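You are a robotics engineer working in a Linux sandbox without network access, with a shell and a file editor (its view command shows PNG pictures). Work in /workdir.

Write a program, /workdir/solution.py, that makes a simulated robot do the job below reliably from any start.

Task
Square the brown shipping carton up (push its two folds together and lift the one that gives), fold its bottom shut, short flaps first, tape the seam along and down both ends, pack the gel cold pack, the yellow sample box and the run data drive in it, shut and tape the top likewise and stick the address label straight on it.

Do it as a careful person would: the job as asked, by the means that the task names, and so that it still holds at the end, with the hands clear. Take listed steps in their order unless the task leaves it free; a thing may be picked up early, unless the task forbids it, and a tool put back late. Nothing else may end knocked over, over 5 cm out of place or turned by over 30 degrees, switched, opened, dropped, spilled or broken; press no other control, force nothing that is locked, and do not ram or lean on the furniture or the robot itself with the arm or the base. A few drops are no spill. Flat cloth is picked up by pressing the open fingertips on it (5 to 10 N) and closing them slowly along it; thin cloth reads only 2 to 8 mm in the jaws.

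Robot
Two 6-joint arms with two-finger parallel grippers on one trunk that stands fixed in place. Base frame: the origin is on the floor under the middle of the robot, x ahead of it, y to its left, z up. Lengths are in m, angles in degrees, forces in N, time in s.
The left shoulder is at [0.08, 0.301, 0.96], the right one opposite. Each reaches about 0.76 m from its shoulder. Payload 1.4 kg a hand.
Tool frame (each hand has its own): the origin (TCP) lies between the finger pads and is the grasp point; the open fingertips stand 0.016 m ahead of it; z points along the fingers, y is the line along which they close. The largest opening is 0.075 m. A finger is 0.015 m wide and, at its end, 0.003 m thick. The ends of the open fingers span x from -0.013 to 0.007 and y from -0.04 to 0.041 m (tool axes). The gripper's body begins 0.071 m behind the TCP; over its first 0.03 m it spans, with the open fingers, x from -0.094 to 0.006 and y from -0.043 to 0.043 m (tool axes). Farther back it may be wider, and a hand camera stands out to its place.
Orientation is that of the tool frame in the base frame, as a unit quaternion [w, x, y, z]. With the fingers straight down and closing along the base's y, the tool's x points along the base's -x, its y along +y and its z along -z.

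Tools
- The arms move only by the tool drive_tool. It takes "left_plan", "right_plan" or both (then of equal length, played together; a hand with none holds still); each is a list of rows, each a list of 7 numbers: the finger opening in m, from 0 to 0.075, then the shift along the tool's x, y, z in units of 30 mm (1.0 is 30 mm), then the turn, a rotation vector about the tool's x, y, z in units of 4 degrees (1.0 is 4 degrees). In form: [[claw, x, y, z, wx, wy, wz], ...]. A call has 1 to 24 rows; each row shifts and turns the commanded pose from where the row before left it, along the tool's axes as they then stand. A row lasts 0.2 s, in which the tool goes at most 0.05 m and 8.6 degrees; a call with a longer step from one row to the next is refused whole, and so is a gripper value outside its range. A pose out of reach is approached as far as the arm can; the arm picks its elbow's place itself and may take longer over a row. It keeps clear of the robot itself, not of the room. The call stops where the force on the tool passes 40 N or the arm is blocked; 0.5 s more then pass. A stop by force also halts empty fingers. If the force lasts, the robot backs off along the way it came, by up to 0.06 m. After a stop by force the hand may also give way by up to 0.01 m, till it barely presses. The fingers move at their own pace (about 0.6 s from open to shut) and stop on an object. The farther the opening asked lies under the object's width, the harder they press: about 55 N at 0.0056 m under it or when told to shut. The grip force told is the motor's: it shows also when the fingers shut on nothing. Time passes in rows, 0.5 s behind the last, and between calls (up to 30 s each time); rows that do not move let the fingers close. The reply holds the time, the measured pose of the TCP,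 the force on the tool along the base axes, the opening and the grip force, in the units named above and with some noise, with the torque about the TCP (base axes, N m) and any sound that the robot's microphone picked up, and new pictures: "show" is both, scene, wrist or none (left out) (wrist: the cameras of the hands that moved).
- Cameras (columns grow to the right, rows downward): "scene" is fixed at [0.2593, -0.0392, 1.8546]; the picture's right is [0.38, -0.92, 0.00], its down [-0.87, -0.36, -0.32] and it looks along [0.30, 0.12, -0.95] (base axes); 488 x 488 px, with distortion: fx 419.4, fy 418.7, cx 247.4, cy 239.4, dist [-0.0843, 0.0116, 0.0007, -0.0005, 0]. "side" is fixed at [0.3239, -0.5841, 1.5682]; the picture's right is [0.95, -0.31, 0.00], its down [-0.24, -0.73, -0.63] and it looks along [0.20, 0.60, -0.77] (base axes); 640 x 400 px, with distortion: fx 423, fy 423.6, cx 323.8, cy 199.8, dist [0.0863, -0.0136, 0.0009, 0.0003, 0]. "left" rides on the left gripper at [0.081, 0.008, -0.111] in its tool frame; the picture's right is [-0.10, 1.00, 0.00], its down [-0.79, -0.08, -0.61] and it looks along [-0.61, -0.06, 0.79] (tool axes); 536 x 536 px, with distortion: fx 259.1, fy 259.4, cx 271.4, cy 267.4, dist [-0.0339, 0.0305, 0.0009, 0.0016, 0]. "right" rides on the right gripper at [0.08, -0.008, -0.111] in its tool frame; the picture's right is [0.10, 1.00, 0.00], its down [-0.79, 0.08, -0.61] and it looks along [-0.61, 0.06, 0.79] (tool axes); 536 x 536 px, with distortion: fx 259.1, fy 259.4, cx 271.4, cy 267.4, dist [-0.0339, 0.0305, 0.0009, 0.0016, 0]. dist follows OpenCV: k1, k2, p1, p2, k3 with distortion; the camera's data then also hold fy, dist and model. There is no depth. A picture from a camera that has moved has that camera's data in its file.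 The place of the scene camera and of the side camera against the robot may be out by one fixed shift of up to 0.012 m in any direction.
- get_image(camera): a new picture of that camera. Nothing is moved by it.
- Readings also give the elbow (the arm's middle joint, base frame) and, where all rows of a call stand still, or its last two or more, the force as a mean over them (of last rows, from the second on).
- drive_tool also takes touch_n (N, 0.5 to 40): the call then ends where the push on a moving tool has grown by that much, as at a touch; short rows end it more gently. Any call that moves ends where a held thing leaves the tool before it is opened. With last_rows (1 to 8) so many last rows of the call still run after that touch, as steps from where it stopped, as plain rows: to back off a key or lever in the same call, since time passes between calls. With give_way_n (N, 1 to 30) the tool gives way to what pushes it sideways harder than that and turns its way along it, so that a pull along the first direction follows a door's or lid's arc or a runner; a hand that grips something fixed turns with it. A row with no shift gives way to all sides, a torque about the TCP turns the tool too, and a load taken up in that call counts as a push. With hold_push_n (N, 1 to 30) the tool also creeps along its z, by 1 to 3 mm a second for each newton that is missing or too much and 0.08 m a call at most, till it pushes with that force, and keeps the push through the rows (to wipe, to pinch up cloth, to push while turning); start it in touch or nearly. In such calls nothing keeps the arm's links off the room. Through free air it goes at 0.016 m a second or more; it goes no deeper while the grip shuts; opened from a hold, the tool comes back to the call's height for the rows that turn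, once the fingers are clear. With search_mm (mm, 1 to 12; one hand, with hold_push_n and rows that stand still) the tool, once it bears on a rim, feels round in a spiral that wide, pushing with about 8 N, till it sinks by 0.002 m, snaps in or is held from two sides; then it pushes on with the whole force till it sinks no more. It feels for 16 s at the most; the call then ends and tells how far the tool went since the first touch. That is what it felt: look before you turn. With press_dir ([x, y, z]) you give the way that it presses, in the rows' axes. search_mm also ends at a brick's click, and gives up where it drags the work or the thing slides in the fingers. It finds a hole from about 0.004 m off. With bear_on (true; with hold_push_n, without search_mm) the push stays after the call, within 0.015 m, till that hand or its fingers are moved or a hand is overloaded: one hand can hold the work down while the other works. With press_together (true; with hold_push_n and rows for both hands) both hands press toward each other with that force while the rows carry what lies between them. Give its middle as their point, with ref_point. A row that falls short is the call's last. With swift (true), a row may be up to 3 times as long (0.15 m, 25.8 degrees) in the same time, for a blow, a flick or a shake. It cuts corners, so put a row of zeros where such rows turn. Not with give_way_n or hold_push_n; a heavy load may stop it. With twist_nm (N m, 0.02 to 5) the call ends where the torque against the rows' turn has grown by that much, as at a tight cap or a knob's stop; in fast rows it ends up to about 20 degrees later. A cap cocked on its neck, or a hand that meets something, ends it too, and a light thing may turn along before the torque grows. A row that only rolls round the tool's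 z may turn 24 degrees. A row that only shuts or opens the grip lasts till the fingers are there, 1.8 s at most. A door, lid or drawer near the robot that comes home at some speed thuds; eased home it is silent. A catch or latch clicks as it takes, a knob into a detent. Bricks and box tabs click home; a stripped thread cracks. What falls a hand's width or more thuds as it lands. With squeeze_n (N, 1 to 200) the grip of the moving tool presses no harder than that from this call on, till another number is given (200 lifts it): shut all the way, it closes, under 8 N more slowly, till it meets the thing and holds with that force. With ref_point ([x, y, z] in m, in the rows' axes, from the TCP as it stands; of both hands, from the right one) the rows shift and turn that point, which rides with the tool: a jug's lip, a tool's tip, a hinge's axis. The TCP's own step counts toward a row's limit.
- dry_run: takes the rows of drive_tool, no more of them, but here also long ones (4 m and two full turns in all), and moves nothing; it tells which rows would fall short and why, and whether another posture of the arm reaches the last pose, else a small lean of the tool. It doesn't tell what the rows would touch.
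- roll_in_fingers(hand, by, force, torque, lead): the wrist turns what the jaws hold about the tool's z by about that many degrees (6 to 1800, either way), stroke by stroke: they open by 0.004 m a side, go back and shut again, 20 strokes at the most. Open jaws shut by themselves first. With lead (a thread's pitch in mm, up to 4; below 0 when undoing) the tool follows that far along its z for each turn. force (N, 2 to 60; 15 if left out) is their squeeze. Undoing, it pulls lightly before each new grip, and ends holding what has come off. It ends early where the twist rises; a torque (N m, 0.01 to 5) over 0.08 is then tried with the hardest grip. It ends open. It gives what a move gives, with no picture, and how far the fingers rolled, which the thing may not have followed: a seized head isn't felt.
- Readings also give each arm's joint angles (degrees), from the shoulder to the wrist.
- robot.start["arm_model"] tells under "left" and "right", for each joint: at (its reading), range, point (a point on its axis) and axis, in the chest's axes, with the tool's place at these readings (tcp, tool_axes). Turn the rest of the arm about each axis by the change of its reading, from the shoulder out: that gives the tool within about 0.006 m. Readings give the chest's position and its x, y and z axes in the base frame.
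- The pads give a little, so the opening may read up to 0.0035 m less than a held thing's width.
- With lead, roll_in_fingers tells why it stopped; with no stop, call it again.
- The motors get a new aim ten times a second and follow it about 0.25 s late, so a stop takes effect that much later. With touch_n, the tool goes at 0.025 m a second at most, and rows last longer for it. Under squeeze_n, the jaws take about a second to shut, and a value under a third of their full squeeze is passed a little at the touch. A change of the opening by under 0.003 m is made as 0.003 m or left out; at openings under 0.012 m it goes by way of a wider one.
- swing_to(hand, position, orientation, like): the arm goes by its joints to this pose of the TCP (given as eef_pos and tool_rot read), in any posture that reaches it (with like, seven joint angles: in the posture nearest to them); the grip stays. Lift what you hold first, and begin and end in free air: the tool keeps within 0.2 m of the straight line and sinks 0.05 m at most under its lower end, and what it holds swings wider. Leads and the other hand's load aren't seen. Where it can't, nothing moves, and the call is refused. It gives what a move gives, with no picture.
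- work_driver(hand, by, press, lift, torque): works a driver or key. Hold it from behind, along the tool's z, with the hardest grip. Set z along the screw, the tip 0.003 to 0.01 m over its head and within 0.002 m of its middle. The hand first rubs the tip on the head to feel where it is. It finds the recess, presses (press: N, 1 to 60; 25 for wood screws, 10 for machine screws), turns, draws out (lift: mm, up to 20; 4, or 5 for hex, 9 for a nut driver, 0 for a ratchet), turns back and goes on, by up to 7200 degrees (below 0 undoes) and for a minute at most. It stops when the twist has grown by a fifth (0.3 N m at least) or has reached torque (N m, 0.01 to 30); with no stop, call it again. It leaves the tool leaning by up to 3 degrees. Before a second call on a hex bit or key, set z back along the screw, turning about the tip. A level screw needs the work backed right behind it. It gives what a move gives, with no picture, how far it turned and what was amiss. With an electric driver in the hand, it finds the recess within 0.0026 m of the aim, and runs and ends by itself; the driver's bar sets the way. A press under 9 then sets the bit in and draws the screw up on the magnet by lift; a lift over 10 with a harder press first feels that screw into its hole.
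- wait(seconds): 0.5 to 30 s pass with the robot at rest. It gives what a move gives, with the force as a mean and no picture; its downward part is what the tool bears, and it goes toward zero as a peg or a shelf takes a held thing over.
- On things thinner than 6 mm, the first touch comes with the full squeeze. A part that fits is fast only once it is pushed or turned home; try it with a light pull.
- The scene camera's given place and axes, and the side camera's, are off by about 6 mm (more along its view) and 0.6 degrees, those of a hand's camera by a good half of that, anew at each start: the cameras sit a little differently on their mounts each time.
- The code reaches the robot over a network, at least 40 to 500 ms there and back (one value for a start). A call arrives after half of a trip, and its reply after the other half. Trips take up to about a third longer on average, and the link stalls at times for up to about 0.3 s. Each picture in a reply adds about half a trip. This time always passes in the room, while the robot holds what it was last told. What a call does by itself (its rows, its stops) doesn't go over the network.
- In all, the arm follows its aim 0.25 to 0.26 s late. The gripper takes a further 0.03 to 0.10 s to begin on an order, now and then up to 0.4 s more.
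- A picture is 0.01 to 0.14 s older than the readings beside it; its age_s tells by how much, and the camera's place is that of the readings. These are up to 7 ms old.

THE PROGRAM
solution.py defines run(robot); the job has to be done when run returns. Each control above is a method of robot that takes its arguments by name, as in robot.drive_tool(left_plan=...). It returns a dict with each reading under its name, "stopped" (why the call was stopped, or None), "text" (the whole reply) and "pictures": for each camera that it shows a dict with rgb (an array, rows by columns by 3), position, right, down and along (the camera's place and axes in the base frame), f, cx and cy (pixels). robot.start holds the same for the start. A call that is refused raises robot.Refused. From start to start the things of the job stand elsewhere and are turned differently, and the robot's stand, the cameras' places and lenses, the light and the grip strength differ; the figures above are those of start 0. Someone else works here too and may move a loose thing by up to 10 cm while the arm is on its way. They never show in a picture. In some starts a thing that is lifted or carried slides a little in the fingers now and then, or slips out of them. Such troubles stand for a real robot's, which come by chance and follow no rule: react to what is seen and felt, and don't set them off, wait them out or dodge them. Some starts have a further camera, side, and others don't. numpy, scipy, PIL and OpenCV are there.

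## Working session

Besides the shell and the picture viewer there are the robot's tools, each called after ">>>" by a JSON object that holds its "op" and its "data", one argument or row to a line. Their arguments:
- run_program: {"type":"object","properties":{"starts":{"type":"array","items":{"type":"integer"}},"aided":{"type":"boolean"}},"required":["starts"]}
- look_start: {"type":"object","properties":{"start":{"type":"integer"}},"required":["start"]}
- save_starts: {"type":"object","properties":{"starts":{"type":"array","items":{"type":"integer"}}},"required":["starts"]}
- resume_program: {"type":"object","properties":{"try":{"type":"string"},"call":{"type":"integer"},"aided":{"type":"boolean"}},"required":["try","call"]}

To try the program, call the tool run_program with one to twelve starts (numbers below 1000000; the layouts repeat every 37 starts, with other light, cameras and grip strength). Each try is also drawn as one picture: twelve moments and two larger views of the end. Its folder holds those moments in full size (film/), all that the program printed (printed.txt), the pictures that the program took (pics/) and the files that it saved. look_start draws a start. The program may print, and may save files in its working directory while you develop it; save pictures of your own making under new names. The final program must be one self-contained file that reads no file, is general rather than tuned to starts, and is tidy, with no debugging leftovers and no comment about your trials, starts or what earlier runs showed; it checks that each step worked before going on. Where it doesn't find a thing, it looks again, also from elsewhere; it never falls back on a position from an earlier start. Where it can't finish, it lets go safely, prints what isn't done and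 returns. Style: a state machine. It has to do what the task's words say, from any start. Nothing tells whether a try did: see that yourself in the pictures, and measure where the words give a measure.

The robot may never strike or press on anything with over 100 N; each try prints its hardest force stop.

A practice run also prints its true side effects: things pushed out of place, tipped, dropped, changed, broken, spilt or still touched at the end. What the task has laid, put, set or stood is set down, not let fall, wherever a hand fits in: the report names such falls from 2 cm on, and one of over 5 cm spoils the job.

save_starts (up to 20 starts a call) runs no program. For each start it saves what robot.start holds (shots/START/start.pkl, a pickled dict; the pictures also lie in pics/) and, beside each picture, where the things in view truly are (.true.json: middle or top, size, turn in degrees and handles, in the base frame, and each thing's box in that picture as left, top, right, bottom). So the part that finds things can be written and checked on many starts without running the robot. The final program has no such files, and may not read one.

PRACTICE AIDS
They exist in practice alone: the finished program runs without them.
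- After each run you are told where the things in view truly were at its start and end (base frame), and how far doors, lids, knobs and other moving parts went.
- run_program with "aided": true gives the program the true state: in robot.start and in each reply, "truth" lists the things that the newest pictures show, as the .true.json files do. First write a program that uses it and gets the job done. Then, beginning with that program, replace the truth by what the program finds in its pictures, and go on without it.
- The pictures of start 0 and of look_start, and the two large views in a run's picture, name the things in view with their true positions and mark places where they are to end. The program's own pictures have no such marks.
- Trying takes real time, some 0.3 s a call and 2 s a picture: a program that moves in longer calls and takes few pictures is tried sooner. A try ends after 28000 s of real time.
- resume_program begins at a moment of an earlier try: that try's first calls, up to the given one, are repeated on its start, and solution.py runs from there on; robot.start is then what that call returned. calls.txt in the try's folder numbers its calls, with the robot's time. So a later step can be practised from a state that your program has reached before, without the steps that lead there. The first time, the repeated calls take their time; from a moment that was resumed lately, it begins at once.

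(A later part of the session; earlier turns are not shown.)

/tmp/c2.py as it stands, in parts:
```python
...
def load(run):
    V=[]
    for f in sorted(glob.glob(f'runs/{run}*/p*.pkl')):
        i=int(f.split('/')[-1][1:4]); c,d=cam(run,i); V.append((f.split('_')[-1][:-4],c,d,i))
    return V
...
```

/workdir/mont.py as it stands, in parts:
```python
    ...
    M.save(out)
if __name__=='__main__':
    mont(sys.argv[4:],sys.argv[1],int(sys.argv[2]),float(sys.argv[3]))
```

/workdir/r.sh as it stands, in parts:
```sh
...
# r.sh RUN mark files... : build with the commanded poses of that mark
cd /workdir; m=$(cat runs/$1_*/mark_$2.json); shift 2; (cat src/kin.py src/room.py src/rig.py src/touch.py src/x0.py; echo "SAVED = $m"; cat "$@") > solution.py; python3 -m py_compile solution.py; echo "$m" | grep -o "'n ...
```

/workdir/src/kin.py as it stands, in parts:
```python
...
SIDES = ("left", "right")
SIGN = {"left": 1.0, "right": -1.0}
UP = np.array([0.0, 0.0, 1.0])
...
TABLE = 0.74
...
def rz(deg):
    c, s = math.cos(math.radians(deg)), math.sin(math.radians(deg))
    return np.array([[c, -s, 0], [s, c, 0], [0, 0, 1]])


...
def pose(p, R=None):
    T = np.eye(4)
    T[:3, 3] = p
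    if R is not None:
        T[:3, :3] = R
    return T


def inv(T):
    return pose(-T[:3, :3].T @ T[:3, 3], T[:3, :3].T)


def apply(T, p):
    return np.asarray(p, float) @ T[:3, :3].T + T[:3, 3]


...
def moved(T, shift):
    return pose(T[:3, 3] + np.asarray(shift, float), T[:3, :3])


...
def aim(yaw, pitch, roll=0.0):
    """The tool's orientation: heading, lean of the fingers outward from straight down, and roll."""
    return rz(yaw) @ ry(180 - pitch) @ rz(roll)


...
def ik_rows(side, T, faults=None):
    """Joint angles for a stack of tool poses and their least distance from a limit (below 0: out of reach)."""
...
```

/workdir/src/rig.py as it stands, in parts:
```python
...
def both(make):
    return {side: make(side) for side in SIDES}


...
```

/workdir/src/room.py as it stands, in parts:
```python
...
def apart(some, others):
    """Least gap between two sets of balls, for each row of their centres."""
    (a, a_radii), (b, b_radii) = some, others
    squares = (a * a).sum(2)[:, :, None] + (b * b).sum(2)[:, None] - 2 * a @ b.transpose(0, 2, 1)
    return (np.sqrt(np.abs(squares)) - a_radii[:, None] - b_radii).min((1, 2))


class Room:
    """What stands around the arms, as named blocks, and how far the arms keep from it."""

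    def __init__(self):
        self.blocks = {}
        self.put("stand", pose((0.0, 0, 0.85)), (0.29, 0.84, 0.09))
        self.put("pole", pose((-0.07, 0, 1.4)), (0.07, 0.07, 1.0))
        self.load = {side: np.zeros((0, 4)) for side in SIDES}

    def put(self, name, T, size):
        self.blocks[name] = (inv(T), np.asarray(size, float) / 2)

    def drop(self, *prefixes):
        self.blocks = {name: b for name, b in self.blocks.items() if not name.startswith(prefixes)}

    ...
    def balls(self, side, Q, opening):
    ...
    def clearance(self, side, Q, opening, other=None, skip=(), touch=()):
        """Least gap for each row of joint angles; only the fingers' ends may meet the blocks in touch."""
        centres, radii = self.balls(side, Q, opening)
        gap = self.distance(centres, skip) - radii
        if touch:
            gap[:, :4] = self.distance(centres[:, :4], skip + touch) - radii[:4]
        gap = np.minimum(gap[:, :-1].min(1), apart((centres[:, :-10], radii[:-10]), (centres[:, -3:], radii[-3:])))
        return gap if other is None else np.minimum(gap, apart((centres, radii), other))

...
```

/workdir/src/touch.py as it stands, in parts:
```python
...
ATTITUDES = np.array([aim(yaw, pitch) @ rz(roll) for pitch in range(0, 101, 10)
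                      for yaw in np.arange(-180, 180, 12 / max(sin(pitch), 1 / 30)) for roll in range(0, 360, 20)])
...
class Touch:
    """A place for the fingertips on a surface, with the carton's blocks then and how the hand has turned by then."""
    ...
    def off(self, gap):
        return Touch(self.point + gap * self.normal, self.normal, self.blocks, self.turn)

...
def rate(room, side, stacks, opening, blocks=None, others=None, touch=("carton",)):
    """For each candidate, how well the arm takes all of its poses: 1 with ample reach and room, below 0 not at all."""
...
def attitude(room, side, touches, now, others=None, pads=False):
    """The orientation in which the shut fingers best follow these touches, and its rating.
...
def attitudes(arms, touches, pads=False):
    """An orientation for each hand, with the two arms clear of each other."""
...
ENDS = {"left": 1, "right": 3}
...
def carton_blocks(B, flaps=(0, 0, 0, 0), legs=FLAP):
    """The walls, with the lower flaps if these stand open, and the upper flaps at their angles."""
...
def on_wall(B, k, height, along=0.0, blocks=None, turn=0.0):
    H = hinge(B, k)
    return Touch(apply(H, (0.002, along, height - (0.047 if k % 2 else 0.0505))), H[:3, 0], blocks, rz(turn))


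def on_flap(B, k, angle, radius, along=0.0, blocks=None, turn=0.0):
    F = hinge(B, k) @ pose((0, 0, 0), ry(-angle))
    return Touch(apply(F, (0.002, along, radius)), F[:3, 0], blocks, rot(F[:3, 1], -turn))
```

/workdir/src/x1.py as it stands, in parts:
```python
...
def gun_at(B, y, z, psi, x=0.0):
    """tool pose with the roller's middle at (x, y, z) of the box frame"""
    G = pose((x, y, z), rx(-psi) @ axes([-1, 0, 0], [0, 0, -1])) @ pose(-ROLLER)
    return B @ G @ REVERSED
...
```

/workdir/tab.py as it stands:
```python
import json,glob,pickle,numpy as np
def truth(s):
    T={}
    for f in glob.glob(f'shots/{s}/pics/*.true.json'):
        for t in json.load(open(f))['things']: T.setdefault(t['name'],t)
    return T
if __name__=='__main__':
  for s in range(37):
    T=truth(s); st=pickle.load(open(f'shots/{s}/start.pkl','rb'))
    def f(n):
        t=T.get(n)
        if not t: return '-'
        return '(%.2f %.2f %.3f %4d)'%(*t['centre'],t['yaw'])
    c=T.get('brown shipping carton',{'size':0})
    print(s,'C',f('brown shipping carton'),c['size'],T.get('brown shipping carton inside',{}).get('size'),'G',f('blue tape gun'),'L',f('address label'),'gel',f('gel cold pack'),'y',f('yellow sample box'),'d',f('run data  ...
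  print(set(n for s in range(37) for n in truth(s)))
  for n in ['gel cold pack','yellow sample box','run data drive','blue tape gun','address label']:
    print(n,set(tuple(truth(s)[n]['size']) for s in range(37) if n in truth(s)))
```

```bash
cd /workdir && sed -n '/^def opening/,$p' runs/017_start3/solution.py; for f in e5 e7 e13 e14 e17 e21 e22; do echo "## $f"; cat old/$f.py; done
```

```text
def opening(g, drag=0.04):
    g.claw['left'] = 0.0; g.claw['right'] = 0.0
    g.go(left=pose((0.3, 0.4, 0.95), tool(0, 10)), right=pose((0.3, -0.2, 0.95), tool(0, 10))); g.pic('scene', 'side')
    F = g.flat()
    def H(side, y, z, t=0, f=0, fz=0):
        s = SIGN[side]; p = apply(F, [0, y, z])
        return pushing(side, tipat(p, F[:3, :3] @ rx(-s * t) @ ry(180 - 8)), F[:3, :3] @ vec(0, -s * f, -fz), p)
    def st(tag):
        o = [tag, g.ang(), 'backz', g.T['back wall']['centre'][2]]
        for k in SIDES:
            T = inv(F) @ g.at(k); o += [k[0], (apply(T, [0, 0, 0.016]) * 1000).round(), np.round(g.r[k + '_wrist_force'])]
        log(*o)
    L = lambda *a, **k: H('left', *a, **k); Rr = lambda *a, **k: H('right', *a, **k)
    g.go(left=L(0.0, 0.10), right=Rr(-0.28, 0.15))
    g.line(left=[L(0.0, 0.03), L(0.0, 0.011, fz=12), L(drag, 0.011, fz=12, f=-6), L(drag, 0.06)], step=0.012); g.pic('side'); F = g.flat()
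    tl, tr = 10, -5
    g.line(left=L(0.135, 0.04, tl), right=Rr(-0.305, 0.04, tr))
    g.line(left=L(0.135, 0, tl, fz=3), right=Rr(-0.305, 0, tr, fz=3), step=0.006)
    for f, z in ((9, 0), (18, 0.003), (25, 0.006), (25, 0.014), (22, 0.024), (18, 0.04), (13, 0.06), (9, 0.09), (5, 0.12)):
        a = math.asin((z + 0.006) / 0.17)
        g.line(left=L(0.123, 0, tl, f * 0.9, 6), right=Rr(-0.123 - 0.17 * math.cos(a), z, tr + z * 200, f, 2 if z == 0 else -0.5), step=0.01, turn=2); st((f, z))
    for group in ((55, 70, 85, 100), (110, 122)):
        Ls, Rs = [], []
        for a in group:
            d = np.interp(a, [48, 110], [0, 0.16]); c, s = math.cos(math.radians(a)), math.sin(math.radians(a))
            Ls.append(L(0.125 - d, 0.001, max(tl, a - 62), 3, 1)); Rs.append(Rr(-0.121 - 0.16 * c - d, 0.16 * s, tr + a * 0.4, 2))
        g.line(left=Ls, right=Rs, step=0.01, turn=4); st(a)
    g.line(right=[Rr(-0.13 - 0.15 * math.cos(math.radians(a)) - d, 0.15 * math.sin(math.radians(a)), 44) for a in (105, 90, 70, 55)] + [Rr(-0.42, 0.2, 30)], step=0.012)
    g.line(left=[L(0.0, 0.02, 55), L(0.05, 0.2, 20)]); g.pic('side'); g.box('open')

def run(robot):
    g = Rig(robot); opening(g)
    if g.ang() < 20: return
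    F = lying(g)
    def pin(F, x, y, z, f=(0, 0, 0)):
        p = apply(F, [x, y, z]); return pushing('left', tipat(p, F[:3, :3] @ axes([1, 0, -0.9], [0, 1, 0])), F[:3, :3] @ vec(*f), p)
    g.go(left=pin(F, -0.19, 0.05, 0.2)); g.line(left=[pin(F, -0.16, 0.0, 0.04), pin(F, -0.115, 0.0, 0.02), pin(F, -0.115, 0.0, 0.005, (0, 0, -10))], step=0.015)
    g.pic('side'); g.box('pinned')
    F = lying(g)
    def W(a, off=0, f=0):
        c, s = math.cos(math.radians(a)), math.sin(math.radians(a)); n = vec(0, s, c)
        p = apply(F, vec(-0.01, -0.118, 0.004) + 0.14 * vec(0, -c, s) - (0.006 + off) * n)
        return pushing('right', tipat(p, F[:3, :3] @ rx(np.interp(a, [40, 90, 150], [55, 50, 25])) @ ry(172)), F[:3, :3] @ (f * n), p)
    for top in (90, 120, 140, 150, 160):
        a0 = g.ang()
        g.line(right=W(a0, 0.03))
        g.line(right=[W(a, 0, 2) for a in np.linspace(a0, top, 6)], step=0.012); held = g.ang(); f = g.r['right_wrist_force']
        g.line(right=[W(a, 0.02) for a in np.linspace(top, a0, 6)], step=0.015); g.pic('side'); log('#%d' % g.n, 'held', held, f, 'free', g.ang())
    robot.wait(seconds=10); g.n += 1; g.pic('side'); g.box(); robot.wait(seconds=0.5); log(g.n + 1); pickle.dump(g.cmd, open('cmd.pkl', 'wb'))
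## e5

def run(robot):
    g = Rig(robot); opening(g)
    if g.ang() < 20: return
    F = lying(g)
    def pin(F, x, y, z, f=(0, 0, 0)):
        p = apply(F, [x, y, z]); return pushing('left', tipat(p, F[:3, :3] @ axes([1, 0, -0.9], [0, 1, 0])), F[:3, :3] @ vec(*f), p)
    g.go(left=pin(F, -0.19, 0.05, 0.2)); g.line(left=[pin(F, -0.16, 0.0, 0.04), pin(F, -0.115, 0.0, 0.02), pin(F, -0.115, 0.0, 0.005, (0, 0, -10))], step=0.015)
    g.pic('side'); g.box('pinned')
    F = lying(g)
    def W(a, off=0, f=0):
        c, s = math.cos(math.radians(a)), math.sin(math.radians(a)); n = vec(0, s, c)
        p = apply(F, vec(-0.01, -0.118, 0.004) + 0.14 * vec(0, -c, s) - (0.006 + off) * n)
        return pushing('right', tipat(p, F[:3, :3] @ rx(np.interp(a, [40, 90, 150], [55, 50, 25])) @ ry(172)), F[:3, :3] @ (f * n), p)
    for top in (90, 120, 140, 150, 160):
        a0 = g.ang()
        g.line(right=W(a0, 0.03))
        g.line(right=[W(a, 0, 2) for a in np.linspace(a0, top, 6)], step=0.012); held = g.ang(); f = g.r['right_wrist_force']
        g.line(right=[W(a, 0.02) for a in np.linspace(top, a0, 6)], step=0.015); g.pic('side'); log('#%d' % g.n, 'held', held, f, 'free', g.ang())
    robot.wait(seconds=10); g.n += 1; g.pic('side'); g.box(); robot.wait(seconds=0.5); log(g.n + 1); pickle.dump(g.cmd, open('cmd.pkl', 'wb'))
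## e7

def run(robot):
    g = Rig(robot); g.furnish(); F = g.lying(); B0 = F @ pose((0, 0, 0.089)); g.room.put('box', B0, (0.27, 0.25, 0.18))
    T = g.at('left'); g.line(dict(left=[moved(T, (0, 0, 0.02)), moved(T, (-0.05, 0, 0.05))]))
    def hand(side, x, z, gap=0, f=0, fz=0, pitch=25):
        s = SIGN[side]; p = apply(F, [x, s * (0.128 + gap), z])
        return pushing(side, tip_at(p, F[:3, :3] @ rx(-s * 45) @ ry(180 - pitch)), F[:3, :3] @ vec(0, -s * f, fz), p)
    x0 = -0.03
    g.go(both(lambda k: hand(k, x0, 0.089, 0.03)))
    g.line(both(lambda k: [hand(k, x0, 0.089), hand(k, x0, 0.089, 0, 5)]), step=0.01); g.stat('held'); g.pic('side'); g.box()
    for z in (0.11, 0.13, 0.15, 0.17, 0.19, 0.21):
        g.line(both(lambda k: hand(k, x0, z, 0, 5, 0.5)), step=0.01); g.stat('z'); g.pic('side'); g.box()
    g.mark('hang')
## e13

def fold(g, B, K, rest, end, legs=FLAP):
    def bl(a):
        fl = [rest] * 4
        for k in SIDES: fl[K[k]] = a
        return carton_blocks(B, fl, legs)
    P = lambda k, a: on_flap(B, K[k], a, np.interp(a, [0, 30, 90, 130], [0.07, 0.064, 0.06, 0.05]), 0, 0, bl(a))
    R = g.att(both(lambda k: [P(k, 0).off(0.03), P(k, 0), P(k, 45), P(k, 90)]))
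    g.room.swap('carton', bl(0)); g.claw = both(lambda k: 0.0)
    g.go(both(lambda k: P(k, 0).off(0.03).pose(R[k])))
    g.track(both(lambda k: P(k, 0).off(0.008).pose(R[k])), tries=2)
    for a in range(10, end + 1, 10):
        for i in range(3):
            e = g.track(both(lambda k: P(k, a).pose(R[k])), both(lambda k: -P(k, a).normal), 16)
            g.pic('scene'); log(a, *[x for k in SIDES for x in (B[:3, :3].T @ e[k], (B[:3, :3].T @ g.force(k)).round())]); g.box()
            if max(np.linalg.norm(v) for v in e.values()) < 0.012: break
    g.pic('side')
    g.line(both(lambda k: [P(k, a).off(0.005).command(k, R[k]) for a in (70, 50)] + [P(k, 50).off(0.04).command(k, R[k])]), step=0.02); g.pic('scene'); g.box('free')

def run(robot):
    g = Rig(robot); g.furnish()
    fold(g, g.B(), dict(left=0, right=2), 92, 90); g.pic('side'); g.mark('long')
## e14

def run(robot):
    g = Rig(robot); g.furnish(); B = g.B(); g.room.swap('carton', carton_blocks(B, [50, 92, 50, 92]))
    log(g.gun()[:3, 3], heading(g.gun()[:3, 0]))
    g.go(dict(left=hold_pose(B, 0.09, 0.1)))
    take_gun(g, NATURAL); P = pose((0.5, -0.17, 0.774), rz(-68)); put_gun(g, NATURAL, P); g.pic('side', 'scene'); log(g.gun()[:3, 3], heading(g.gun()[:3, 0]))
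    if np.linalg.norm(g.gun()[:3, 3] - P[:3, 3]) > 0.05: g.gun = lambda: P
    take_gun(g, REVERSED)
    g.claw['left'] = 0.07; g.line(dict(left=hold_pose(B, 0.09, 0.09)))
    for z in (0.07, 0.05, 0.035, 0.02, 0.005, -0.01, -0.01):
        e = g.track(dict(left=hold_pose(B, 0.09, z)), dict(left=-UP), 22); g.pic('side'); log(z, e['left'], g.force('left')); g.box()
    g.room.swap('carton', carton_blocks(B, [90] * 4))
    g.go(dict(right=gun_at(B, -0.17, TOP - 0.05, -35))); g.pic('side', 'scene', 'left'); g.stat()
    for y, z in ((-0.136, 0), (-0.136, 0.05), (-0.12, 0.065), (0, 0.065), (0.12, 0.065), (0.136, 0.05), (0.136, -0.01)):
        log(y, z, [int(ik('right', gun_at(B, y, z, p))[1]) for p in range(-75, 121, 15)])
    g.mark('gun')
## e17

def run(robot):
    g = Rig(robot); g.furnish(); B = g.B(); t = Taper(g, B); g.room.swap('carton', carton_blocks(B, [90] * 4))
    D = (0, -1); W = (1, 0); t.x = 0.01
    for a in ((-0.165, -0.06, -33, None, 0, 2), (-0.14, -0.06, -33, W, 4), (-0.14, -0.06, -33, W, 5), (-0.14, -0.035, -33, W, 5), (-0.14, -0.015, -33, W, 5), (-0.143, 0.0, -33, W, 1), (-0.14, 0.012, -33), (-0.122, 0.012, -33), (-0.122, 0.012, -33, D, 5), (-0.115, 0.012, -33, D, 5), (-0.09, 0.012, -33, D, 5), (-0.08, 0.012, 10, D, 5)): t.step(*a)
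    g.pic('side'); y = -0.08
    for gap in (0.022, 0.036):
        t.step(y, 0.012, 10, D, -2); y += gap; t.step(y, 0.02, 10); t.step(y, 0.012, 10, D, 5); t.step(y, 0.012, 10, D, 5); y += 0.02; t.step(y, 0.012, 10, D, 5)
        if gap < 0.03: g.line(dict(left=hold_pose(B, 0.11, 0.06))); g.go(dict(left=pose((0.4, 0.55, 1.0), aim(0, 50))))
    for i in range(4): t.x -= 0.009; y += 0.021; t.step(y, 0.012, 10, D, 5)
    t.step(y, 0.012, 10, D, -2)
    for z in (0.03, 0.05, 0.07, 0.09, 0.11): t.step(y, z, 10)
    g.pic('side')
## e21

def pinch(h,dip,flip): return pose((-0.047,-0.028*np.clip(h/50,-1,1),0),aim(h,90-dip,90*flip))
def run(robot):
    g = Rig(robot); g.furnish(); B = g.B(); g.room.swap('carton', carton_blocks(B, [90] * 4))
    def show(tag):
        g.pic('right', 'scene'); t = g.T['address label']; log(tag, '#%d' % g.n, t['centre'], t['yaw'], t['tilt'], t['size'], t.get('foot_top_z'), g.at('right')[:3, 3], g.width('right'), g.spring('right')[0].round())
    t = g.T['address label']; L = pose(t['centre'], rz(t['yaw'] + 90)); G = pinch(-75, 22, -1); P = L @ G; back = -unit(P[:3, 2] * vec(1, 1, 0))
    g.claw['right'] = 0.045; g.go(dict(right=moved(P, 0.05 * back))); g.settle(dict(right=moved(P, 0.04 * back))); show('pre')
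    g.settle(dict(right=P)); show('in'); g.mark('pinch'); g.grip('right', 0, squeeze_n=30); g.hold(0.5); show('shut')
    for d, z in ((0.02, 0.01), (0.06, 0.02), (0.1, 0.04)):
        g.move(dict(right=moved(P, -d * L[:3, 0] + z * UP)), step=0.008); show(d)
    g.mark('held')
    for turn in (90, -90):
        Q = B @ pose((-0.045, 0, TOP), rz(turn)) @ G
        if ik('right', Q)[1] > 0: break
    g.go(dict(right=moved(Q, (0, 0, 0.08)))); show('over'); g.pic('side')
    for z in (0.045, 0.03, 0.015, 0.008):
        g.move(dict(right=moved(Q, (0, 0, z))), step=0.008); show(z)
    g.grip('right', 0.015); show('open'); back = -unit(Q[:3, 2] * vec(1, 1, 0))
    for d in (0.015, 0.035, 0.07):
        g.move(dict(right=moved(Q, 0.014 * UP + d * back)), step=0.008); show(d)
    g.pic('side'); g.box()
## e22

def carry(g, B, E, x, z, lift, flip):
    """two fingertips on the short walls"""
    turn = wrap(heading(E[:3, 0]) - heading(B[:3, 0]))
    def P(k, t, h, share):
        F = moved(blend(B, E, t), h * UP)
        return on_wall(F, ENDS[k], z, -SIGN[k] * x, [(F @ pose((x, 0, z)), (0.26, 0.248, 0.26))] if flip else carton_blocks(F, [90] * 4), share * t * turn)
    found = [(attitudes(g, both(lambda k: [P(k, 0, 0, s).off(0.025), P(k, 0, 0, s), P(k, 0.5, lift, s), P(k, 1, 0, s), P(k, 1, 0, s).off(0.025)]), True), s) for s in (1,)]
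    (R, v), s = max(found, key=lambda f: f[0][1]); log('carry', float(v), s, *[a for k in SIDES for a in (P(k, 0, 0, s).normal @ R[k],)])
    g.room.swap('carton', carton_blocks(B, [90] * 4)); g.claw = both(lambda k: 0.0)
    def show(tag):
        g.pic('scene'); F = g.boxframe() @ pose((0, 0, 0), ry(-90))
        log(tag, '#%d' % g.n, 'ang', math.degrees(math.atan2(F[2, 0], F[2, 2])), F[:3, 3], *[a for k in SIDES for a in (apply(inv(F), g.point(k)), (B[:3, :3].T @ g.spring(k)[0]).round())])
    g.go(both(lambda k: P(k, 0, 0, s).off(0.025).pose(R[k]))); g.settle(both(lambda k: P(k, 0, 0, s).off(0.012).pose(R[k]))); show('pre')
    g.move(both(lambda k: [P(k, 0, 0, s).pose(R[k]), P(k, 0, 0, s).pressed(R[k], 6.5)]), step=0.008); show('held')
    g.move(both(lambda k: [P(k, t, lift, s).pressed(R[k], 6.5, 0.55) for t in np.linspace(0, 1, 5)]), step=0.008, turn=3)
    for i in range(6 if flip else 1): show(i); g.hold(0.5)
    g.move(both(lambda k: P(k, 1, -0.006, s).pressed(R[k], 6.5)), step=0.008); show('down')
    g.move(both(lambda k: [P(k, 1, 0, s).pose(R[k]), P(k, 1, 0, s).off(0.025).pose(R[k])]), step=0.008); show('free'); g.pic('side'); g.box()
def run(robot):
    g = Rig(robot); g.furnish(); B = g.B()
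    carry(g, B, pose((0.47, 0.1, B[2, 3]), rz(15)), 0, 0.015, 0.015, False)
    B = g.B(); carry(g, B, pose((0.45, 0.07, B[2, 3] - 0.012), B[:3, :3]), 0.007, -0.028, 0.08, True); g.mark("flipped")
    if abs(g.T['inside']['top'][2] - 0.748) > 0.01: return
    g.room.swap('carton', carton_blocks(g.B(0.0535), legs=0)); g.go(dict(right=pose((0.35, -0.25, 1.0), aim(0, 20))))
    for name, across, floor in (('gel cold pack', 0.034, 0), ('yellow sample box', -0.034, 0), ('run data drive', 0.034, 0.024)):
        I, h = pick(g, name); place(g, name, g.B(0.0535), I, h, across, floor)
    g.mark('packed')
    fold(g, g.B(0.0535), ENDS, 0, 0, 120, 0); g.mark('short')
    fold(g, g.B(0.0535), dict(left=0, right=2), 70, 0, 90, 0); g.mark('long')
```

```bash
cd /workdir && cat old/x1_v1.py | sed -n 14,40p; grep -n "def track" -A22 old/rig_v1.py; cat old/e24.py old/e25.py | head -50; cat l.sh m.sh; python3 - <<'E'
import pickle,numpy as np
np.set_printoptions(precision=2,suppress=True,linewidth=220)
L=pickle.load(open('layouts.pkl','rb'))
for i,l in enumerate(L): print(i,*[ '%s %.2f %.2f %d |'%(k[:2],*l[k]) for k in ('flat carton','leaflet','tape gun','address label','yellow sample box')])
E
```

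```text
    g.grip('right', 0); g.stat('shut', ['right']); g.room.drop('gun')
    holding(g, grasp)
    g.line(dict(right=moved(g.told['right'], (0, 0, 0.12))), step=0.015)
def put_gun(g, grasp, G):
    g.go(dict(right=moved(G @ grasp, (0, 0, 0.1)))); g.track(dict(right=moved(G @ grasp, (0, 0, 0.03)))); g.track(dict(right=moved(G @ grasp, (0, 0, -0.003))), dict(right=-UP), 2, tries=2)
    g.line(dict(right=g.at('right'))); g.grip('right', 0.06); holding(g, None); g.line(dict(right=moved(g.told['right'], (0, 0, 0.09))))
def gun_at(B, y, z, psi, x=0.0):
    """tool pose with the roller's middle at (x, y, z) of the box frame"""
    G = pose((x, y, z), rx(-psi) @ axes([-1, 0, 0], [0, 0, -1])) @ pose(-ROLLER)
    return B @ G @ REVERSED
TOP = 0.0525
def hold_pose(B, y, z, pitch=30): return Touch(apply(B, (0, y, TOP + z)), UP).pose(B[:3, :3] @ aim(-90, pitch))
class Taper:
    def __init__(s, g, B): s.g, s.B = g, B; holding(g, REVERSED); s.x = 0.008
    def show(s, tag):
        g, B = s.g, s.B; R = B[:3, :3]; g.pic('scene'); t = g.T['blue tape gun']; G = g.at('right') @ inv(REVERSED)
        log(tag, '#%d' % g.n, 'at', apply(inv(B), apply(G, ROLLER)) - vec(0, 0, TOP), 'F', (R.T @ g.spring('right')[0]).round(), 'h', (R.T @ (np.array(t['handles'][0]) - G[:3, 3]) * 1000).round(), 'box', apply(inv(B), g.T['inside']['top']))
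    def step(s, y, z, psi, way=None, f=0, tries=1):
        if way is None: s.g.track(dict(right=gun_at(s.B, y, TOP + z, psi, s.x)), tries=tries)
        else: way = unit(vec(0, *way)); s.g.track(dict(right=gun_at(s.B, y + 0.06 * way[1], TOP + z + 0.06 * way[2], psi, s.x)), dict(right=s.B[:3, :3] @ way), f, tries=tries)
        s.show((y, z, psi, f))
116:    def track(self, targets, ways=None, limit=0.0, within=0.005, tries=1, step=0.015):
117-        """Bring the hands to these poses as the readings have them. Gives what is left of the way for each."""
118-        for _ in range(tries):
119-            self.line({side: self.leading(side, T, ways and ways.get(side), limit) for side, T in targets.items()}, step)
120-            left = {side: self.point(side, T) - self.point(side) for side, T in targets.items()}
121-            if max(np.linalg.norm(v) for v in left.values()) < within:
122-                break
123-        return left
124-
125-    def hold(self, seconds):
126-        self.call("wait", seconds=max(0.5, seconds))
127-
128-    def grip(self, side, opening, **options):
129-        self.claw[side] = opening
130-        return self.play({side: [self.told[side]]}, **options)
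131-
132-    def anchor(self, side):
133-        """After a stop the commanded pose is known only roughly: set it afresh, in free air."""
134-        q = np.clip(self.joints(side), Q_LOW + 1, Q_HIGH - 1)
135-        T = fk(side, q)
136-        x, y, z, w = Rotation.from_matrix(T[:3, :3]).as_quat()
137-        try:
138-            self.call("swing_to", hand=side, position=T[:3, 3].tolist(), orientation=[w, x, y, z],

def run(robot):
    g = Rig(robot); g.furnish(); g.pic('side', 'scene')
    frame = lambda: g.boxframe() @ pose((0, 0, 0), ry(-90))
    for tests in (((0.3, 0.7), (-0.3, 0.7)), ((0.3, 0.55), (-0.3, 0.55)), ((0.3, 0.4), (-0.3, 0.4)), ((0, 0.6), (0, 0.4)), ((0.55, 0.6), (-0.55, 0.6)), ((0.7, 0.1), (-0.65, 0.1))):
        F0 = frame(); B = pose(vec(*F0[:2, 3], 0.829), rz(heading(F0[:3, 1]) - 90))
        P = lambda k, h: on_wall(moved(B, h * UP), ENDS[k], 0.03, -SIGN[k] * 0.013, [(B, (0.3, 0.248, 0.18))])
        R = {}
        for k, (x, y) in zip(SIDES, tests):
            n = P(k, 0).normal
            C = np.array([axes(n, UP) @ rz(a) @ axes((x, s * y, -math.sqrt(1 - x * x - y * y)), (1, 0, 0)).T for a in range(0, 360, 10) for s in (1, -1)])
            v = rate(g.room, k, [t.poses(C) for t in (P(k, 0).off(0.03), P(k, 0), P(k, 0.03))], 0, [P(k, 0).blocks] * 3); R[k] = C[np.argmax(np.minimum(v, 0.8) + 0.05 * np.einsum('nij,ij->n', C, g.told[k][:3, :3]))]
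            if v.max() < 0.3: log('!!', k, x, y, v.max())
        g.room.swap('carton', P('left', 0).blocks); g.go(both(lambda k: P(k, 0).off(0.03).pose(R[k])))
        g.move(both(lambda k: [P(k, 0).pose(R[k]), P(k, 0).pressed(R[k], 7), P(k, 0.03).pressed(R[k], 7, 0.7)]), step=0.01); out = []
        for i in range(3):
            g.pic('scene'); out.append([round(1000 * (g.T[k + ' wall']['centre'][2] - 0.829)) for k in SIDES]); g.hold(1.5)
        log(tests, out, [(B[:3, :3].T @ g.spring(k)[0]).round(1).tolist() for k in SIDES])
        g.move(both(lambda k: [P(k, -0.003).pressed(R[k], 7), P(k, 0).pose(R[k]), P(k, 0).off(0.03).pose(R[k])]), step=0.01); g.pic('scene')

def run(robot):
    g = Rig(robot); g.furnish(); c = g.T['brown shipping carton']; F = pose(vec(*c['centre'][:2], 0.75), rz(c['yaw'] + 90)) @ pose((0, -0.085, 0))
    g.room.put('low', pose((0.7, 0, 0.75)), (1, 2, 0.2)); g.room.put('far', pose((1.1, 0, 0.75)), (1, 2, 0.6)); g.pic('scene', 'side')
    rnd = np.random.default_rng(1); d = vec(-sin(17), 0, cos(17))
    for side in SIDES:
        o = other_side(side); g.go({o: pose((0.25, SIGN[o] * 0.55, 1.0), aim(SIGN[o] * 50, 10))}); g.pic('scene', 'side')
        dist = rnd.uniform(0.3, 0.45, len(ATTITUDES)); ray = ATTITUDES @ d
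        T = poses(F[:3, 3] - ray * dist[:, None] - ATTITUDES @ CAM[side][:3, 3], ATTITUDES)[ray[:, 2] < -0.5]
        T = T[rate(g.room, side, [T], 0.075, None, [g.balls(o)], touch=()) > 0.5]; Q = ik_rows(side, T)[0] * vec(1.5, 1.5, 1, 1, 1, 0.4)
        chosen = [0]
        while len(chosen) < 20: chosen.append(int(np.argmax(np.linalg.norm(Q[:, None] - Q[chosen], axis=2).min(1))))
        q = g.joints(side) * vec(1.5, 1.5, 1, 1, 1, 0.4)
        while chosen:
            i = min(chosen, key=lambda j: np.linalg.norm(Q[j] - q)); chosen.remove(i); q = Q[i]
            try: g.go({side: T[i]})
            except GiveUp: continue
            g.hold(0.5); g.pic(side)
#!/bin/bash
# l.sh RUN [grep pattern]
cd /workdir; for d in runs/${1}*; do echo "== $d"; grep -E "${2:-.}" $d/log.txt | sed 's/\.0,/,/g; s/\.0\]/]/g; s/, / /g; s/-0 /0 /g; s/None/-/g; s/\([ [-]\)0\./\1./g' | cut -c1-${W:-200}; done
#!/bin/bash
# m.sh run cols scale ids...   (ids: numbers of my own pictures, or a camera name for all of it)
cd /workdir; d=$(ls -d runs/$1*); c=$2; s=$3; shift 3; f=""
for i in "$@"; do if [[ $i =~ ^[0-9]+$ ]]; then f="$f $(ls $d/p$(printf %03d $i)_*.png)"; else f="$f $(ls $d/p[0-9]*_$i.png)"; fi; done
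python3 mont.py v/a.png $c $s $f
0 fl 0.52 0.20 10 | le 0.80 0.15 9 | ta 0.52 -0.23 8 | ad 0.56 -0.35 -1 | ye 0.62 0.54 10 |
1 fl 0.47 0.14 6 | le 0.68 0.08 7 | ta 0.44 -0.28 16 | ad 0.50 -0.40 6 | ye 0.41 0.44 -149 |
2 fl 0.50 0.12 -1 | le 0.76 0.05 0 | ta 0.40 -0.27 9 | ad 0.44 -0.39 0 | ye 0.55 0.43 1 |
3 fl 0.49 0.17 0 | le 0.69 0.21 5 | ta 0.34 -0.24 11 | ad 0.39 -0.36 2 | ye 0.48 0.54 -137 |
4 fl 0.41 0.07 35 | le 0.68 0.17 -2 | ta 0.34 -0.36 16 | ad 0.40 -0.47 6 | ye 0.48 0.42 -171 |
5 fl 0.52 0.14 -5 | le 0.77 0.09 2 | ta 0.42 -0.26 7 | ad 0.46 -0.38 -2 | ye 0.56 0.50 -109 |
6 fl 0.48 0.06 10 | le 0.75 0.07 4 | ta 0.47 -0.35 20 | ad 0.53 -0.46 10 | ye 0.52 0.43 5 |
7 fl 0.47 0.11 -16 | le 0.67 0.11 1 | ta 0.34 -0.30 12 | ad 0.39 -0.42 2 | ye 0.46 0.44 123 |
8 fl 0.38 0.12 24 | le 0.60 0.08 17 | ta 0.33 -0.31 4 | ad 0.36 -0.44 -5 | ye 0.28 0.43 14 |
9 fl 0.45 -0.02 -1 | le 0.69 -0.02 -18 | ta 0.29 -0.41 6 | ad 0.33 -0.53 -4 | ye 0.48 0.29 21 |
10 fl 0.51 0.07 -1 | le 0.84 0.07 13 | ta 0.45 -0.38 13 | ad 0.50 -0.49 3 | ye 0.45 0.37 173 |
11 fl 0.51 -0.05 5 | le 0.80 -0.07 -4 | ta 0.38 -0.44 4 | ad 0.41 -0.57 -6 | ye 0.54 0.29 93 |
12 fl 0.45 0.04 -5 | le 0.68 -0.05 -14 | ta 0.32 -0.34 1 | ad 0.34 -0.47 -9 | ye 0.48 0.30 -90 |
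13 fl 0.38 0.03 17 | le 0.69 0.04 -15 | ta 0.33 -0.37 8 | ad 0.38 -0.49 -2 | ye 0.45 0.39 44 |
14 fl 0.39 0.22 24 | le 0.62 0.21 22 | ta 0.35 -0.21 17 | ad 0.41 -0.33 7 | ye 0.34 0.53 132 |
15 fl 0.52 0.06 12 | le 0.79 0.12 10 | ta 0.45 -0.34 13 | ad 0.50 -0.46 3 | ye 0.54 0.42 -171 |
16 fl 0.53 0.07 -3 | le 0.76 -0.06 -12 | ta 0.41 -0.39 2 | ad 0.44 -0.51 -8 | ye 0.52 0.38 147 |
17 fl 0.46 0.10 -7 | le 0.68 0.06 -9 | ta 0.34 -0.30 10 | ad 0.38 -0.42 1 | ye 0.48 0.37 -84 |
18 fl 0.46 0.17 5 | le 0.73 0.15 9 | ta 0.35 -0.26 12 | ad 0.40 -0.38 2 | ye 0.46 0.44 83 |
19 fl 0.49 0.11 6 | le 0.69 0.09 -5 | ta 0.33 -0.30 13 | ad 0.38 -0.41 3 | ye 0.47 0.44 3 |
20 fl 0.50 0.13 -1 | le 0.71 0.05 0 | ta 0.43 -0.29 8 | ad 0.47 -0.41 -1 | ye 0.54 0.48 124 |
21 fl 0.54 0.14 -35 | le 0.79 0.09 -8 | ta 0.39 -0.26 0 | ad 0.41 -0.39 -11 | ye 0.53 0.51 108 |
22 fl 0.38 0.22 0 | le 0.90 0.42 6 | ta 0.34 -0.18 15 | ad 0.40 -0.30 5 | ye 0.35 0.59 139 |
23 fl 0.37 0.08 -19 | le 0.57 0.05 0 | ta 0.29 -0.34 5 | ad 0.33 -0.47 -4 | ye 0.43 0.41 173 |
24 fl 0.45 0.08 -23 | le 0.67 0.03 -16 | ta 0.31 -0.34 5 | ad 0.35 -0.47 -5 | ye 0.45 0.45 49 |
25 fl 0.52 0.07 5 | le 0.71 -0.01 0 | ta 0.43 -0.39 10 | ad 0.47 -0.51 0 | ye 0.48 0.35 -110 |
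26 fl 0.53 0.11 -4 | le 0.70 0.03 0 | ta 0.42 -0.32 10 | ad 0.47 -0.44 1 | ye 0.47 0.45 109 |
27 fl 0.48 0.09 -1 | le 0.67 0.05 -12 | ta 0.36 -0.30 5 | ad 0.40 -0.42 -4 | ye 0.57 0.46 -178 |
28 fl 0.40 0.09 21 | le 0.67 0.11 -11 | ta 0.32 -0.34 19 | ad 0.39 -0.46 10 | ye 0.45 0.42 -111 |
29 fl 0.45 -0.02 -14 | le 0.65 -0.00 12 | ta 0.29 -0.42 8 | ad 0.34 -0.54 -2 | ye 0.45 0.31 -178 |
30 fl 0.44 0.11 -3 | le 0.68 0.15 -22 | ta 0.32 -0.28 5 | ad 0.36 -0.41 -4 | ye 0.43 0.45 14 |
31 fl 0.44 0.12 6 | le 0.69 0.04 11 | ta 0.32 -0.29 8 | ad 0.37 -0.42 -1 | ye 0.51 0.44 161 |
32 fl 0.42 0.15 3 | le 0.63 0.10 0 | ta 0.25 -0.24 2 | ad 0.28 -0.37 -7 | ye 0.43 0.45 -67 |
33 fl 0.43 0.11 -8 | le 0.94 -0.12 -13 | ta 0.27 -0.32 10 | ad 0.32 -0.44 1 | ye 0.40 0.48 -29 |
34 fl 0.41 0.13 4 | le 0.86 0.02 52 | ta 0.37 -0.28 4 | ad 0.41 -0.41 -6 | ye 0.43 0.47 80 |
35 fl 0.50 0.08 -22 | le 0.72 0.08 4 | ta 0.33 -0.31 3 | ad 0.36 -0.44 -6 | ye 0.48 0.40 -136 |
36 fl 0.49 0.16 13 | le 0.75 0.12 2 | ta 0.41 -0.25 16 | ad 0.47 -0.36 6 | ye 0.46 0.49 165 |
```

```bash
cd /workdir && python3 - <<'E'
import re
s=open('src/room.py').read()
s=s.replace('''        self.put("stand", pose((0.0, 0, 0.85)), (0.29, 0.84, 0.09))''','''        self.put("stand", pose((0.0, 0, 0.85)), (0.32, 0.86, 0.11))''')
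s=s.replace('''class Room:''','''def shy(balls):
    """The robot keeps its arms some way from each other, but for the fingers' ends."""
    centres, radii = balls
    return centres, radii + np.r_[[0] * 4, [0.012] * 11, [0] * (len(radii) - 25), [0.018] * 10]


class Room:''')
s=s.replace("apart((centres, radii), other))","apart(shy((centres, radii)), shy(other)))")
open('src/room.py','w').write(s)
E
cat > /tmp/s1.py <<'E'
exec(open('/workdir/lib.py').read())
import time,sys
from multiprocessing import Pool
class A: pass
def mk():
    a=A(); a.room=Room(); a.room.put('table',pose((0.7,0,TABLE-.05)),(1.1,2,.1)); a.at=lambda s:pose((0,0,0),aim(0,20)); return a
def fold_val(a,B,K,rest,end,legs):
    def bl(x):
        fl=[rest]*4
        for k in SIDES: fl[K[k]]=x
        return carton_blocks(B,fl,legs)
    P=lambda k,x:on_flap(B,K[k],x,np.interp(x,[0,30,90,130],[.068,.064,.06,.05]),0,bl(x),.4*min(x,120))
    return attitudes(a,both(lambda k:[P(k,0).off(.025)]+[P(k,x) for x in np.linspace(0,min(end,125),3)]))[1]
def carry_val(a,B,K,legs,z,lift,x=0):
    P=lambda k,h:on_wall(moved(B,h*UP),K[k],z,-SIGN[k]*x,[(moved(B,h*UP)@pose((x,0,z)),(.26,.248,.26))] if x else carton_blocks(moved(B,h*UP),[0]*4,legs))
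    return attitudes(a,both(lambda k:[P(k,0).off(.025),P(k,0),P(k,lift)]),True)[1]
def tape_val(a,B,legs):
    room=a.room; b=inv(REVERSED); room.load['right']=np.column_stack([apply(b,GUN_BALLS[:,:3]),GUN_BALLS[:,3]]); room.drop('carton')
    def val(path):
        T=np.array([gun_at(B,y,TOP+z,p) for y,z,p in path]); return rate(room,'right',[T],.022).min(), [room.balls('right',q,.022) for q in ik_rows('right',T)[0]]
    s=max((val([(-.16,-.06,p),(-.136,-.06,p),(-.136,.012,p),(-.08,.012,p)])+(p,) for p in (-15,-24,-33)),key=lambda t:t[0])
    bl=carton_blocks(B,[90]*4,legs)
    H=[np.array([Touch(apply(B,(0,y,TOP+z)),UP).pose(B[:3,:3]@aim(-90,p,r)) for y in (.09,.06,.03) for p in range(-30,61,15) for r in (0,180)]) for z in (0,.09)]
    h1=rate(room,'left',[H[0]]*4+[H[1]],.07,[bl]*5,s[1]+s[1][:1]).max(); best=(-9,-9,-9,0)
    for p in (57,70,85):
        e,o=val([(.03,.012,p-25),(.136,.012,p),(.136,-.06,p)])
        if e<0 or e<best[0]: best=max(best,(min(e,-1),e,-9,p)); continue
        h2=max(attitude(room,'left',[Touch(apply(B,(.068,y,TOP)),UP,bl)]*3,aim(0,20),o)[1] for y in (-.07,0))
        best=max(best,(min(e,h2),e,h2,p))
    room.load['right']=np.zeros((0,4)); return s[0],h1,best[1],best[2],best[3]
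def job(k):
    legs,x,y,yaw=k; a=mk(); B=pose((x,y,.8755 if legs else .792),rz(yaw))
    return k,(fold_val(a,B,ENDS,0,130,legs),fold_val(a,B,dict(left=0,right=2),90,90,legs),carry_val(a,B,ENDS,legs,-.028,.08,.007) if legs else carry_val(a,B,ENDS,0,.015,.015),carry_val(a,B,dict(left=0,right=2),legs,.015,.015),*tape_val(a,B,legs))
if __name__=='__main__':
    t=time.time(); print(len(ATTITUDES),job((.085,.44,0,50)),time.time()-t)
E
export OMP_NUM_THREADS=1; python3 /tmp/s1.py
```

```text
3978 ((0.085, 0.44, 0, 50), (np.float64(-0.40905905170584983), np.float64(1.00508459348613), np.float64(1.1573986439301394), np.float64(1.1780361771231636), np.float64(2.645774678349676), np.float64(2.1100386167392693), np.float64(2.139789074233378), np.float64(-0.5081703376024763), 57)) 0.5175342559814453
```

```bash
cd /workdir && cat >> /tmp/s1.py <<'E'
    K=[(l,x,y,w) for l in (.085,0) for x in (.38,.42,.46,.5,.54) for y in (-.12,-.06,0,.06,.12,.18) for w in (15,30,40,50,60,75,90)]
    with Pool(2) as p: R=dict(p.map(job,K))
    pickle.dump(R,open('/tmp/s1.pkl','wb'))
E
cat > /tmp/s1v.py <<'E'
import pickle,numpy as np
R=pickle.load(open('/tmp/s1.pkl','rb'))
ch=lambda v:'.' if v<0 else str(min(9,int(v*10))) if v<.7 else '#'
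for l in (.085,0):
    print('legs',l,'  cols: short long carryS carryL | start hold1 end hold2')
    for x in (.38,.42,.46,.5,.54):
        for y in (-.12,-.06,0,.06,.12,.18):
            print('%.2f %5.2f'%(x,y),*['%d:'%w+''.join(ch(v) for v in R[l,x,y,w][:4])+'|'+''.join(ch(v) for v in R[l,x,y,w][4:8]) for w in (15,30,40,50,60,75,90)])
E
export OMP_NUM_THREADS=1; python3 /tmp/s1.py >/dev/null; python3 /tmp/s1v.py
```

```text
legs 0.085   cols: short long carryS carryL | start hold1 end hold2
0.38 -0.12 15:1##6|###. 30:4###|###. 40:2###|#### 50:1###|#### 60:.#.#|#### 75:.#.#|5#.. 90:.#.#|0#..
0.38 -0.06 15:###1|##.. 30:4###|###. 40:1###|###. 50:3#6#|#### 60:.#2#|##4# 75:.#.#|##3# 90:.#.#|1#..
0.38  0.00 15:###.|##.. 30:4###|##.. 40:1###|##.. 50:2###|###1 60:.#6#|##4# 75:.#.#|#### 90:.#.#|.#0#
0.38  0.06 15:#4#.|##.. 30:5##5|##.. 40:2###|##.. 50:0###|##.. 60:.#4#|###4 75:.#.#|#### 90:.#.#|.#6#
0.38  0.12 15:###.|##.. 30:6##2|##.. 40:3###|##.. 50:2###|##.. 60:.#6#|##.. 75:.#.#|#### 90:.#.#|.###
0.38  0.18 15:###.|##.. 30:###.|##.. 40:3##2|##.. 50:2###|##.. 60:.#6#|##.. 75:.#.#|.#.. 90:.#.#|.###
0.42 -0.12 15:13#0|###. 30:.###|###. 40:.###|###3 50:.#3#|#### 60:.#.#|#### 75:.#.#|6#.. 90:.#.#|.#..
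0.42 -0.06 15:###.|##.. 30:4###|###. 40:1###|###. 50:.###|#### 60:.#.#|#### 75:.#.#|##3# 90:.#.#|.#..
0.42  0.00 15:###.|##.. 30:4##5|##.. 40:1###|###. 50:.###|###. 60:.#.#|#### 75:.#.#|6### 90:.#.#|.#0#
0.42  0.06 15:###.|##.. 30:5##2|##.. 40:1###|##.. 50:.###|##.. 60:.#3#|###1 75:.#.#|.### 90:.#.#|.###
0.42  0.12 15:###.|##.. 30:###.|##.. 40:1##5|##.. 50:.###|##.. 60:.#6#|##.. 75:.#.#|.### 90:.#.#|.###
0.42  0.18 15:###.|##.. 30:6##.|##.. 40:3##1|##.. 50:.###|##.. 60:.#6#|##.. 75:.#.#|.##. 90:.#.#|.###
0.46 -0.12 15:20#.|##.. 30:3###|###. 40:.###|###2 50:.#0#|#### 60:.#.#|#### 75:.#.#|.#.. 90:.#.#|.#..
0.46 -0.06 15:44#.|##.. 30:3###|###. 40:.###|###. 50:.#4#|#### 60:.#.#|#### 75:.#.#|.#3# 90:.#.#|.#..
0.46  0.00 15:#3#.|##.. 30:2##3|##.. 40:.###|###. 50:.###|###. 60:.#.#|#### 75:.#.#|.### 90:.#.#|.#1#
0.46  0.06 15:#2#.|##.. 30:2##.|##.. 40:1###|##.. 50:.###|##.. 60:.#1#|###1 75:.#.#|.### 90:.#.#|.###
0.46  0.12 15:#3#.|##.. 30:2##.|##.. 40:3##5|##.. 50:.###|##.. 60:.#3#|##.. 75:.#.#|.### 90:.#.#|.###
0.46  0.18 15:63#.|##.. 30:44#.|##.. 40:3##1|##.. 50:.###|##.. 60:.#1#|.#.. 75:.#.#|.##. 90:.#.#|.###
0.50 -0.12 15:4.#.|###. 30:.6#3|###. 40:.###|###. 50:.#.#|#### 60:.#.#|.### 75:.#.#|.#.. 90:.#.#|.#..
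0.50 -0.06 15:4.#.|##4. 30:.5#2|###. 40:.###|###. 50:.#0#|###5 60:.#.#|.### 75:.#.#|.#5# 90:.#.#|.#..
0.50  0.00 15:#1#.|##.. 30:.5#.|###. 40:.###|###. 50:.#4#|###. 60:.#.#|.### 75:.#.#|.### 90:.#.#|.#4#
0.50  0.06 15:#4#.|##.. 30:25#.|##.. 40:.##6|###. 50:.#5#|###. 60:.#1#|.##. 75:.#.#|.### 90:.#.#|.###
0.50  0.12 15:#4#.|##.. 30:25#.|##.. 40:.##1|##.. 50:.#5#|###. 60:.#.#|.##. 75:.#.#|.### 90:.#.#|.###
0.50  0.18 15:43#.|##.. 30:.5#.|##.. 40:.3#.|##.. 50:.#16|1#.. 60:.#.#|.#.. 75:.#.#|.##. 90:.#.#|.###
0.54 -0.12 15:1.#.|###. 30:.0#.|##.. 40:.#23|###. 50:.#.#|.### 60:.#.#|.### 75:.#.#|.#2# 90:.#.#|.#1#
0.54 -0.06 15:4.#.|##.. 30:.1#2|##.. 40:.#56|###. 50:.#.#|1##3 60:.#.#|.### 75:.#.#|.### 90:.#.#|.#3#
0.54  0.00 15:4.#.|##.. 30:14#.|##.. 40:.6#5|###. 50:.#.#|2##. 60:.#.#|.### 75:.#.#|.### 90:.#.#|.###
0.54  0.06 15:5.#.|##.. 30:14#.|##.. 40:.6#1|###. 50:.#.#|.##. 60:.#.#|.##1 75:.#.#|.### 90:.#.#|.###
0.54  0.12 15:4.#.|##.. 30:14#.|##.. 40:.5#.|##.. 50:.#.#|.##. 60:.#.#|.##. 75:.#.#|.### 90:.#.#|.###
0.54  0.18 15:3.#.|##.. 30:.4#.|##.. 40:.43.|##.. 50:.5.1|.#.. 60:.#.5|.##. 75:.#.#|.##. 90:.#.#|.###
legs 0   cols: short long carryS carryL | start hold1 end hold2
0.38 -0.12 15:###.|##.. 30:.###|##.. 40:1###|##.. 50:.###|##.. 60:.#3#|##.. 75:.#.#|5#.. 90:.#.#|0#..
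0.38 -0.06 15:5##2|##.. 30:0##5|##.. 40:0###|##.. 50:.#6#|##.. 60:.#3#|##.. 75:.#.#|##.. 90:.#.#|4#..
0.38  0.00 15:###1|##.. 30:5##5|##.. 40:0###|##.. 50:.#6#|##.. 60:.#3#|##.. 75:.#.#|##.. 90:.#.#|6#..
0.38  0.06 15:###1|##.. 30:5##5|##.. 40:3###|##.. 50:2###|##.. 60:.#2#|##.. 75:.#.#|##.. 90:.#.#|.#..
0.38  0.12 15:###2|##.. 30:6##5|##.. 40:3###|##.. 50:2###|##.. 60:.#3#|##.. 75:.#.#|##.. 90:.#.#|.#..
0.38  0.18 15:###2|##.. 30:###2|##.. 40:3###|##.. 50:2###|##.. 60:.#2#|##.. 75:.#.#|##.. 90:.#.#|.#..
0.42 -0.12 15:###.|##.. 30:1##4|##.. 40:1###|##.. 50:3###|##.. 60:.###|##.. 75:.#.#|6#.. 90:.#.#|.#..
0.42 -0.06 15:###.|##0. 30:.##5|##.. 40:1###|##.. 50:2###|##.. 60:.###|##.. 75:.#4#|##.. 90:.#.#|.#..
0.42  0.00 15:###.|##0. 30:2##5|##.. 40:2###|##.. 50:.###|##.. 60:.###|##.. 75:.#4#|##.. 90:.#.#|.#..
0.42  0.06 15:###.|##.. 30:4##2|##.. 40:5###|##.. 50:0###|##.. 60:.###|##.. 75:.#3#|##.. 90:.#.#|.#..
0.42  0.12 15:###.|##.. 30:5##2|##.. 40:3###|##.. 50:0###|##.. 60:.###|##.. 75:.#1#|1#.. 90:.#.#|.#..
0.42  0.18 15:###.|##.. 30:###.|##.. 40:3##2|##.. 50:0###|##.. 60:.###|##.. 75:.#.#|.#.. 90:.#.#|.#..
0.46 -0.12 15:44#.|##.. 30:1##4|##.. 40:0###|##.. 50:.###|##.. 60:.#6#|##.. 75:.#.#|.#.. 90:.#.#|.#..
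0.46 -0.06 15:###.|##.. 30:1##4|##.. 40:0###|##.. 50:.###|##.. 60:.#6#|##.. 75:.#3#|.#.. 90:.#.#|.#..
0.46  0.00 15:###.|##3. 30:2##2|##.. 40:1###|##.. 50:.###|##.. 60:.#6#|##.. 75:.#3#|.#.. 90:.#.#|.#..
0.46  0.06 15:###.|##.. 30:2##.|##.. 40:1##6|##.. 50:.###|##.. 60:.#6#|##.. 75:.#.#|.#.. 90:.#.#|.#..
0.46  0.12 15:###.|##.. 30:5##.|##.. 40:1##4|##.. 50:.###|##.. 60:.#6#|##.. 75:.#.#|.#.. 90:.#.#|.#..
0.46  0.18 15:###.|##.. 30:4##.|##.. 40:0##1|##.. 50:.###|##.. 60:.#6#|##.. 75:.#.#|.#.. 90:.#.#|.#..
0.50 -0.12 15:30#.|##.. 30:.##.|##1. 40:.##4|##.. 50:.#5#|##.. 60:.#.#|##.. 75:.#.#|.#.. 90:.#.#|.#..
0.50 -0.06 15:#4#.|###. 30:.##.|##1. 40:.##4|##.. 50:.###|##.. 60:.#.#|##.. 75:.#.#|.#.. 90:.#.#|.#..
0.50  0.00 15:#2#.|##.. 30:04#.|##2. 40:.##4|##.. 50:.###|##.. 60:.#3#|##.. 75:.#.#|.#.. 90:.#.#|.#..
0.50  0.06 15:#2#.|##.. 30:2##.|##.. 40:.##4|##.. 50:.###|##.. 60:.#1#|##.. 75:.#.#|.#.. 90:.#.#|.#..
0.50  0.12 15:#3#.|##.. 30:2##.|##.. 40:.##1|##.. 50:.###|##.. 60:.#.#|0#.. 75:.#.#|.#.. 90:.#.#|.#..
0.50  0.18 15:53#.|##.. 30:22#.|##.. 40:.##.|##.. 50:.#52|##.. 60:.#.#|.#.. 75:.#.#|.#.. 90:.#.#|.#..
0.54 -0.12 15:4.#.|###. 30:.1#.|##.. 40:.##.|##1. 50:.#5#|##.. 60:.#.#|.#.. 75:.#.#|.#.. 90:.#.#|.#..
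0.54 -0.06 15:5.#.|###. 30:.5#.|##.. 40:.##3|##2. 50:.#5#|##.. 60:.#.#|.#.. 75:.#.#|.#.. 90:.#.#|.#..
0.54  0.00 15:#0#.|##.. 30:.5#.|##.. 40:.##4|##3. 50:.#5#|##01 60:.#.#|.#.. 75:.#.#|.#.. 90:.#.#|.#..
0.54  0.06 15:64#.|##.. 30:.5#.|###. 40:.##.|##4. 50:.#5#|##0. 60:.#.#|.#.. 75:.#.#|.#.. 90:.#.#|.#..
0.54  0.12 15:54#.|##.. 30:.5#.|##.. 40:.##.|##4. 50:.#52|##0. 60:.#.#|.#.. 75:.#.#|.#.. 90:.#.#|.#1#
0.54  0.18 15:41#.|##.. 30:.4#.|##.. 40:.3#.|##.. 50:.#21|.#0. 60:.#.5|.#.. 75:.#.#|.#.. 90:.#.#|.#2#
```

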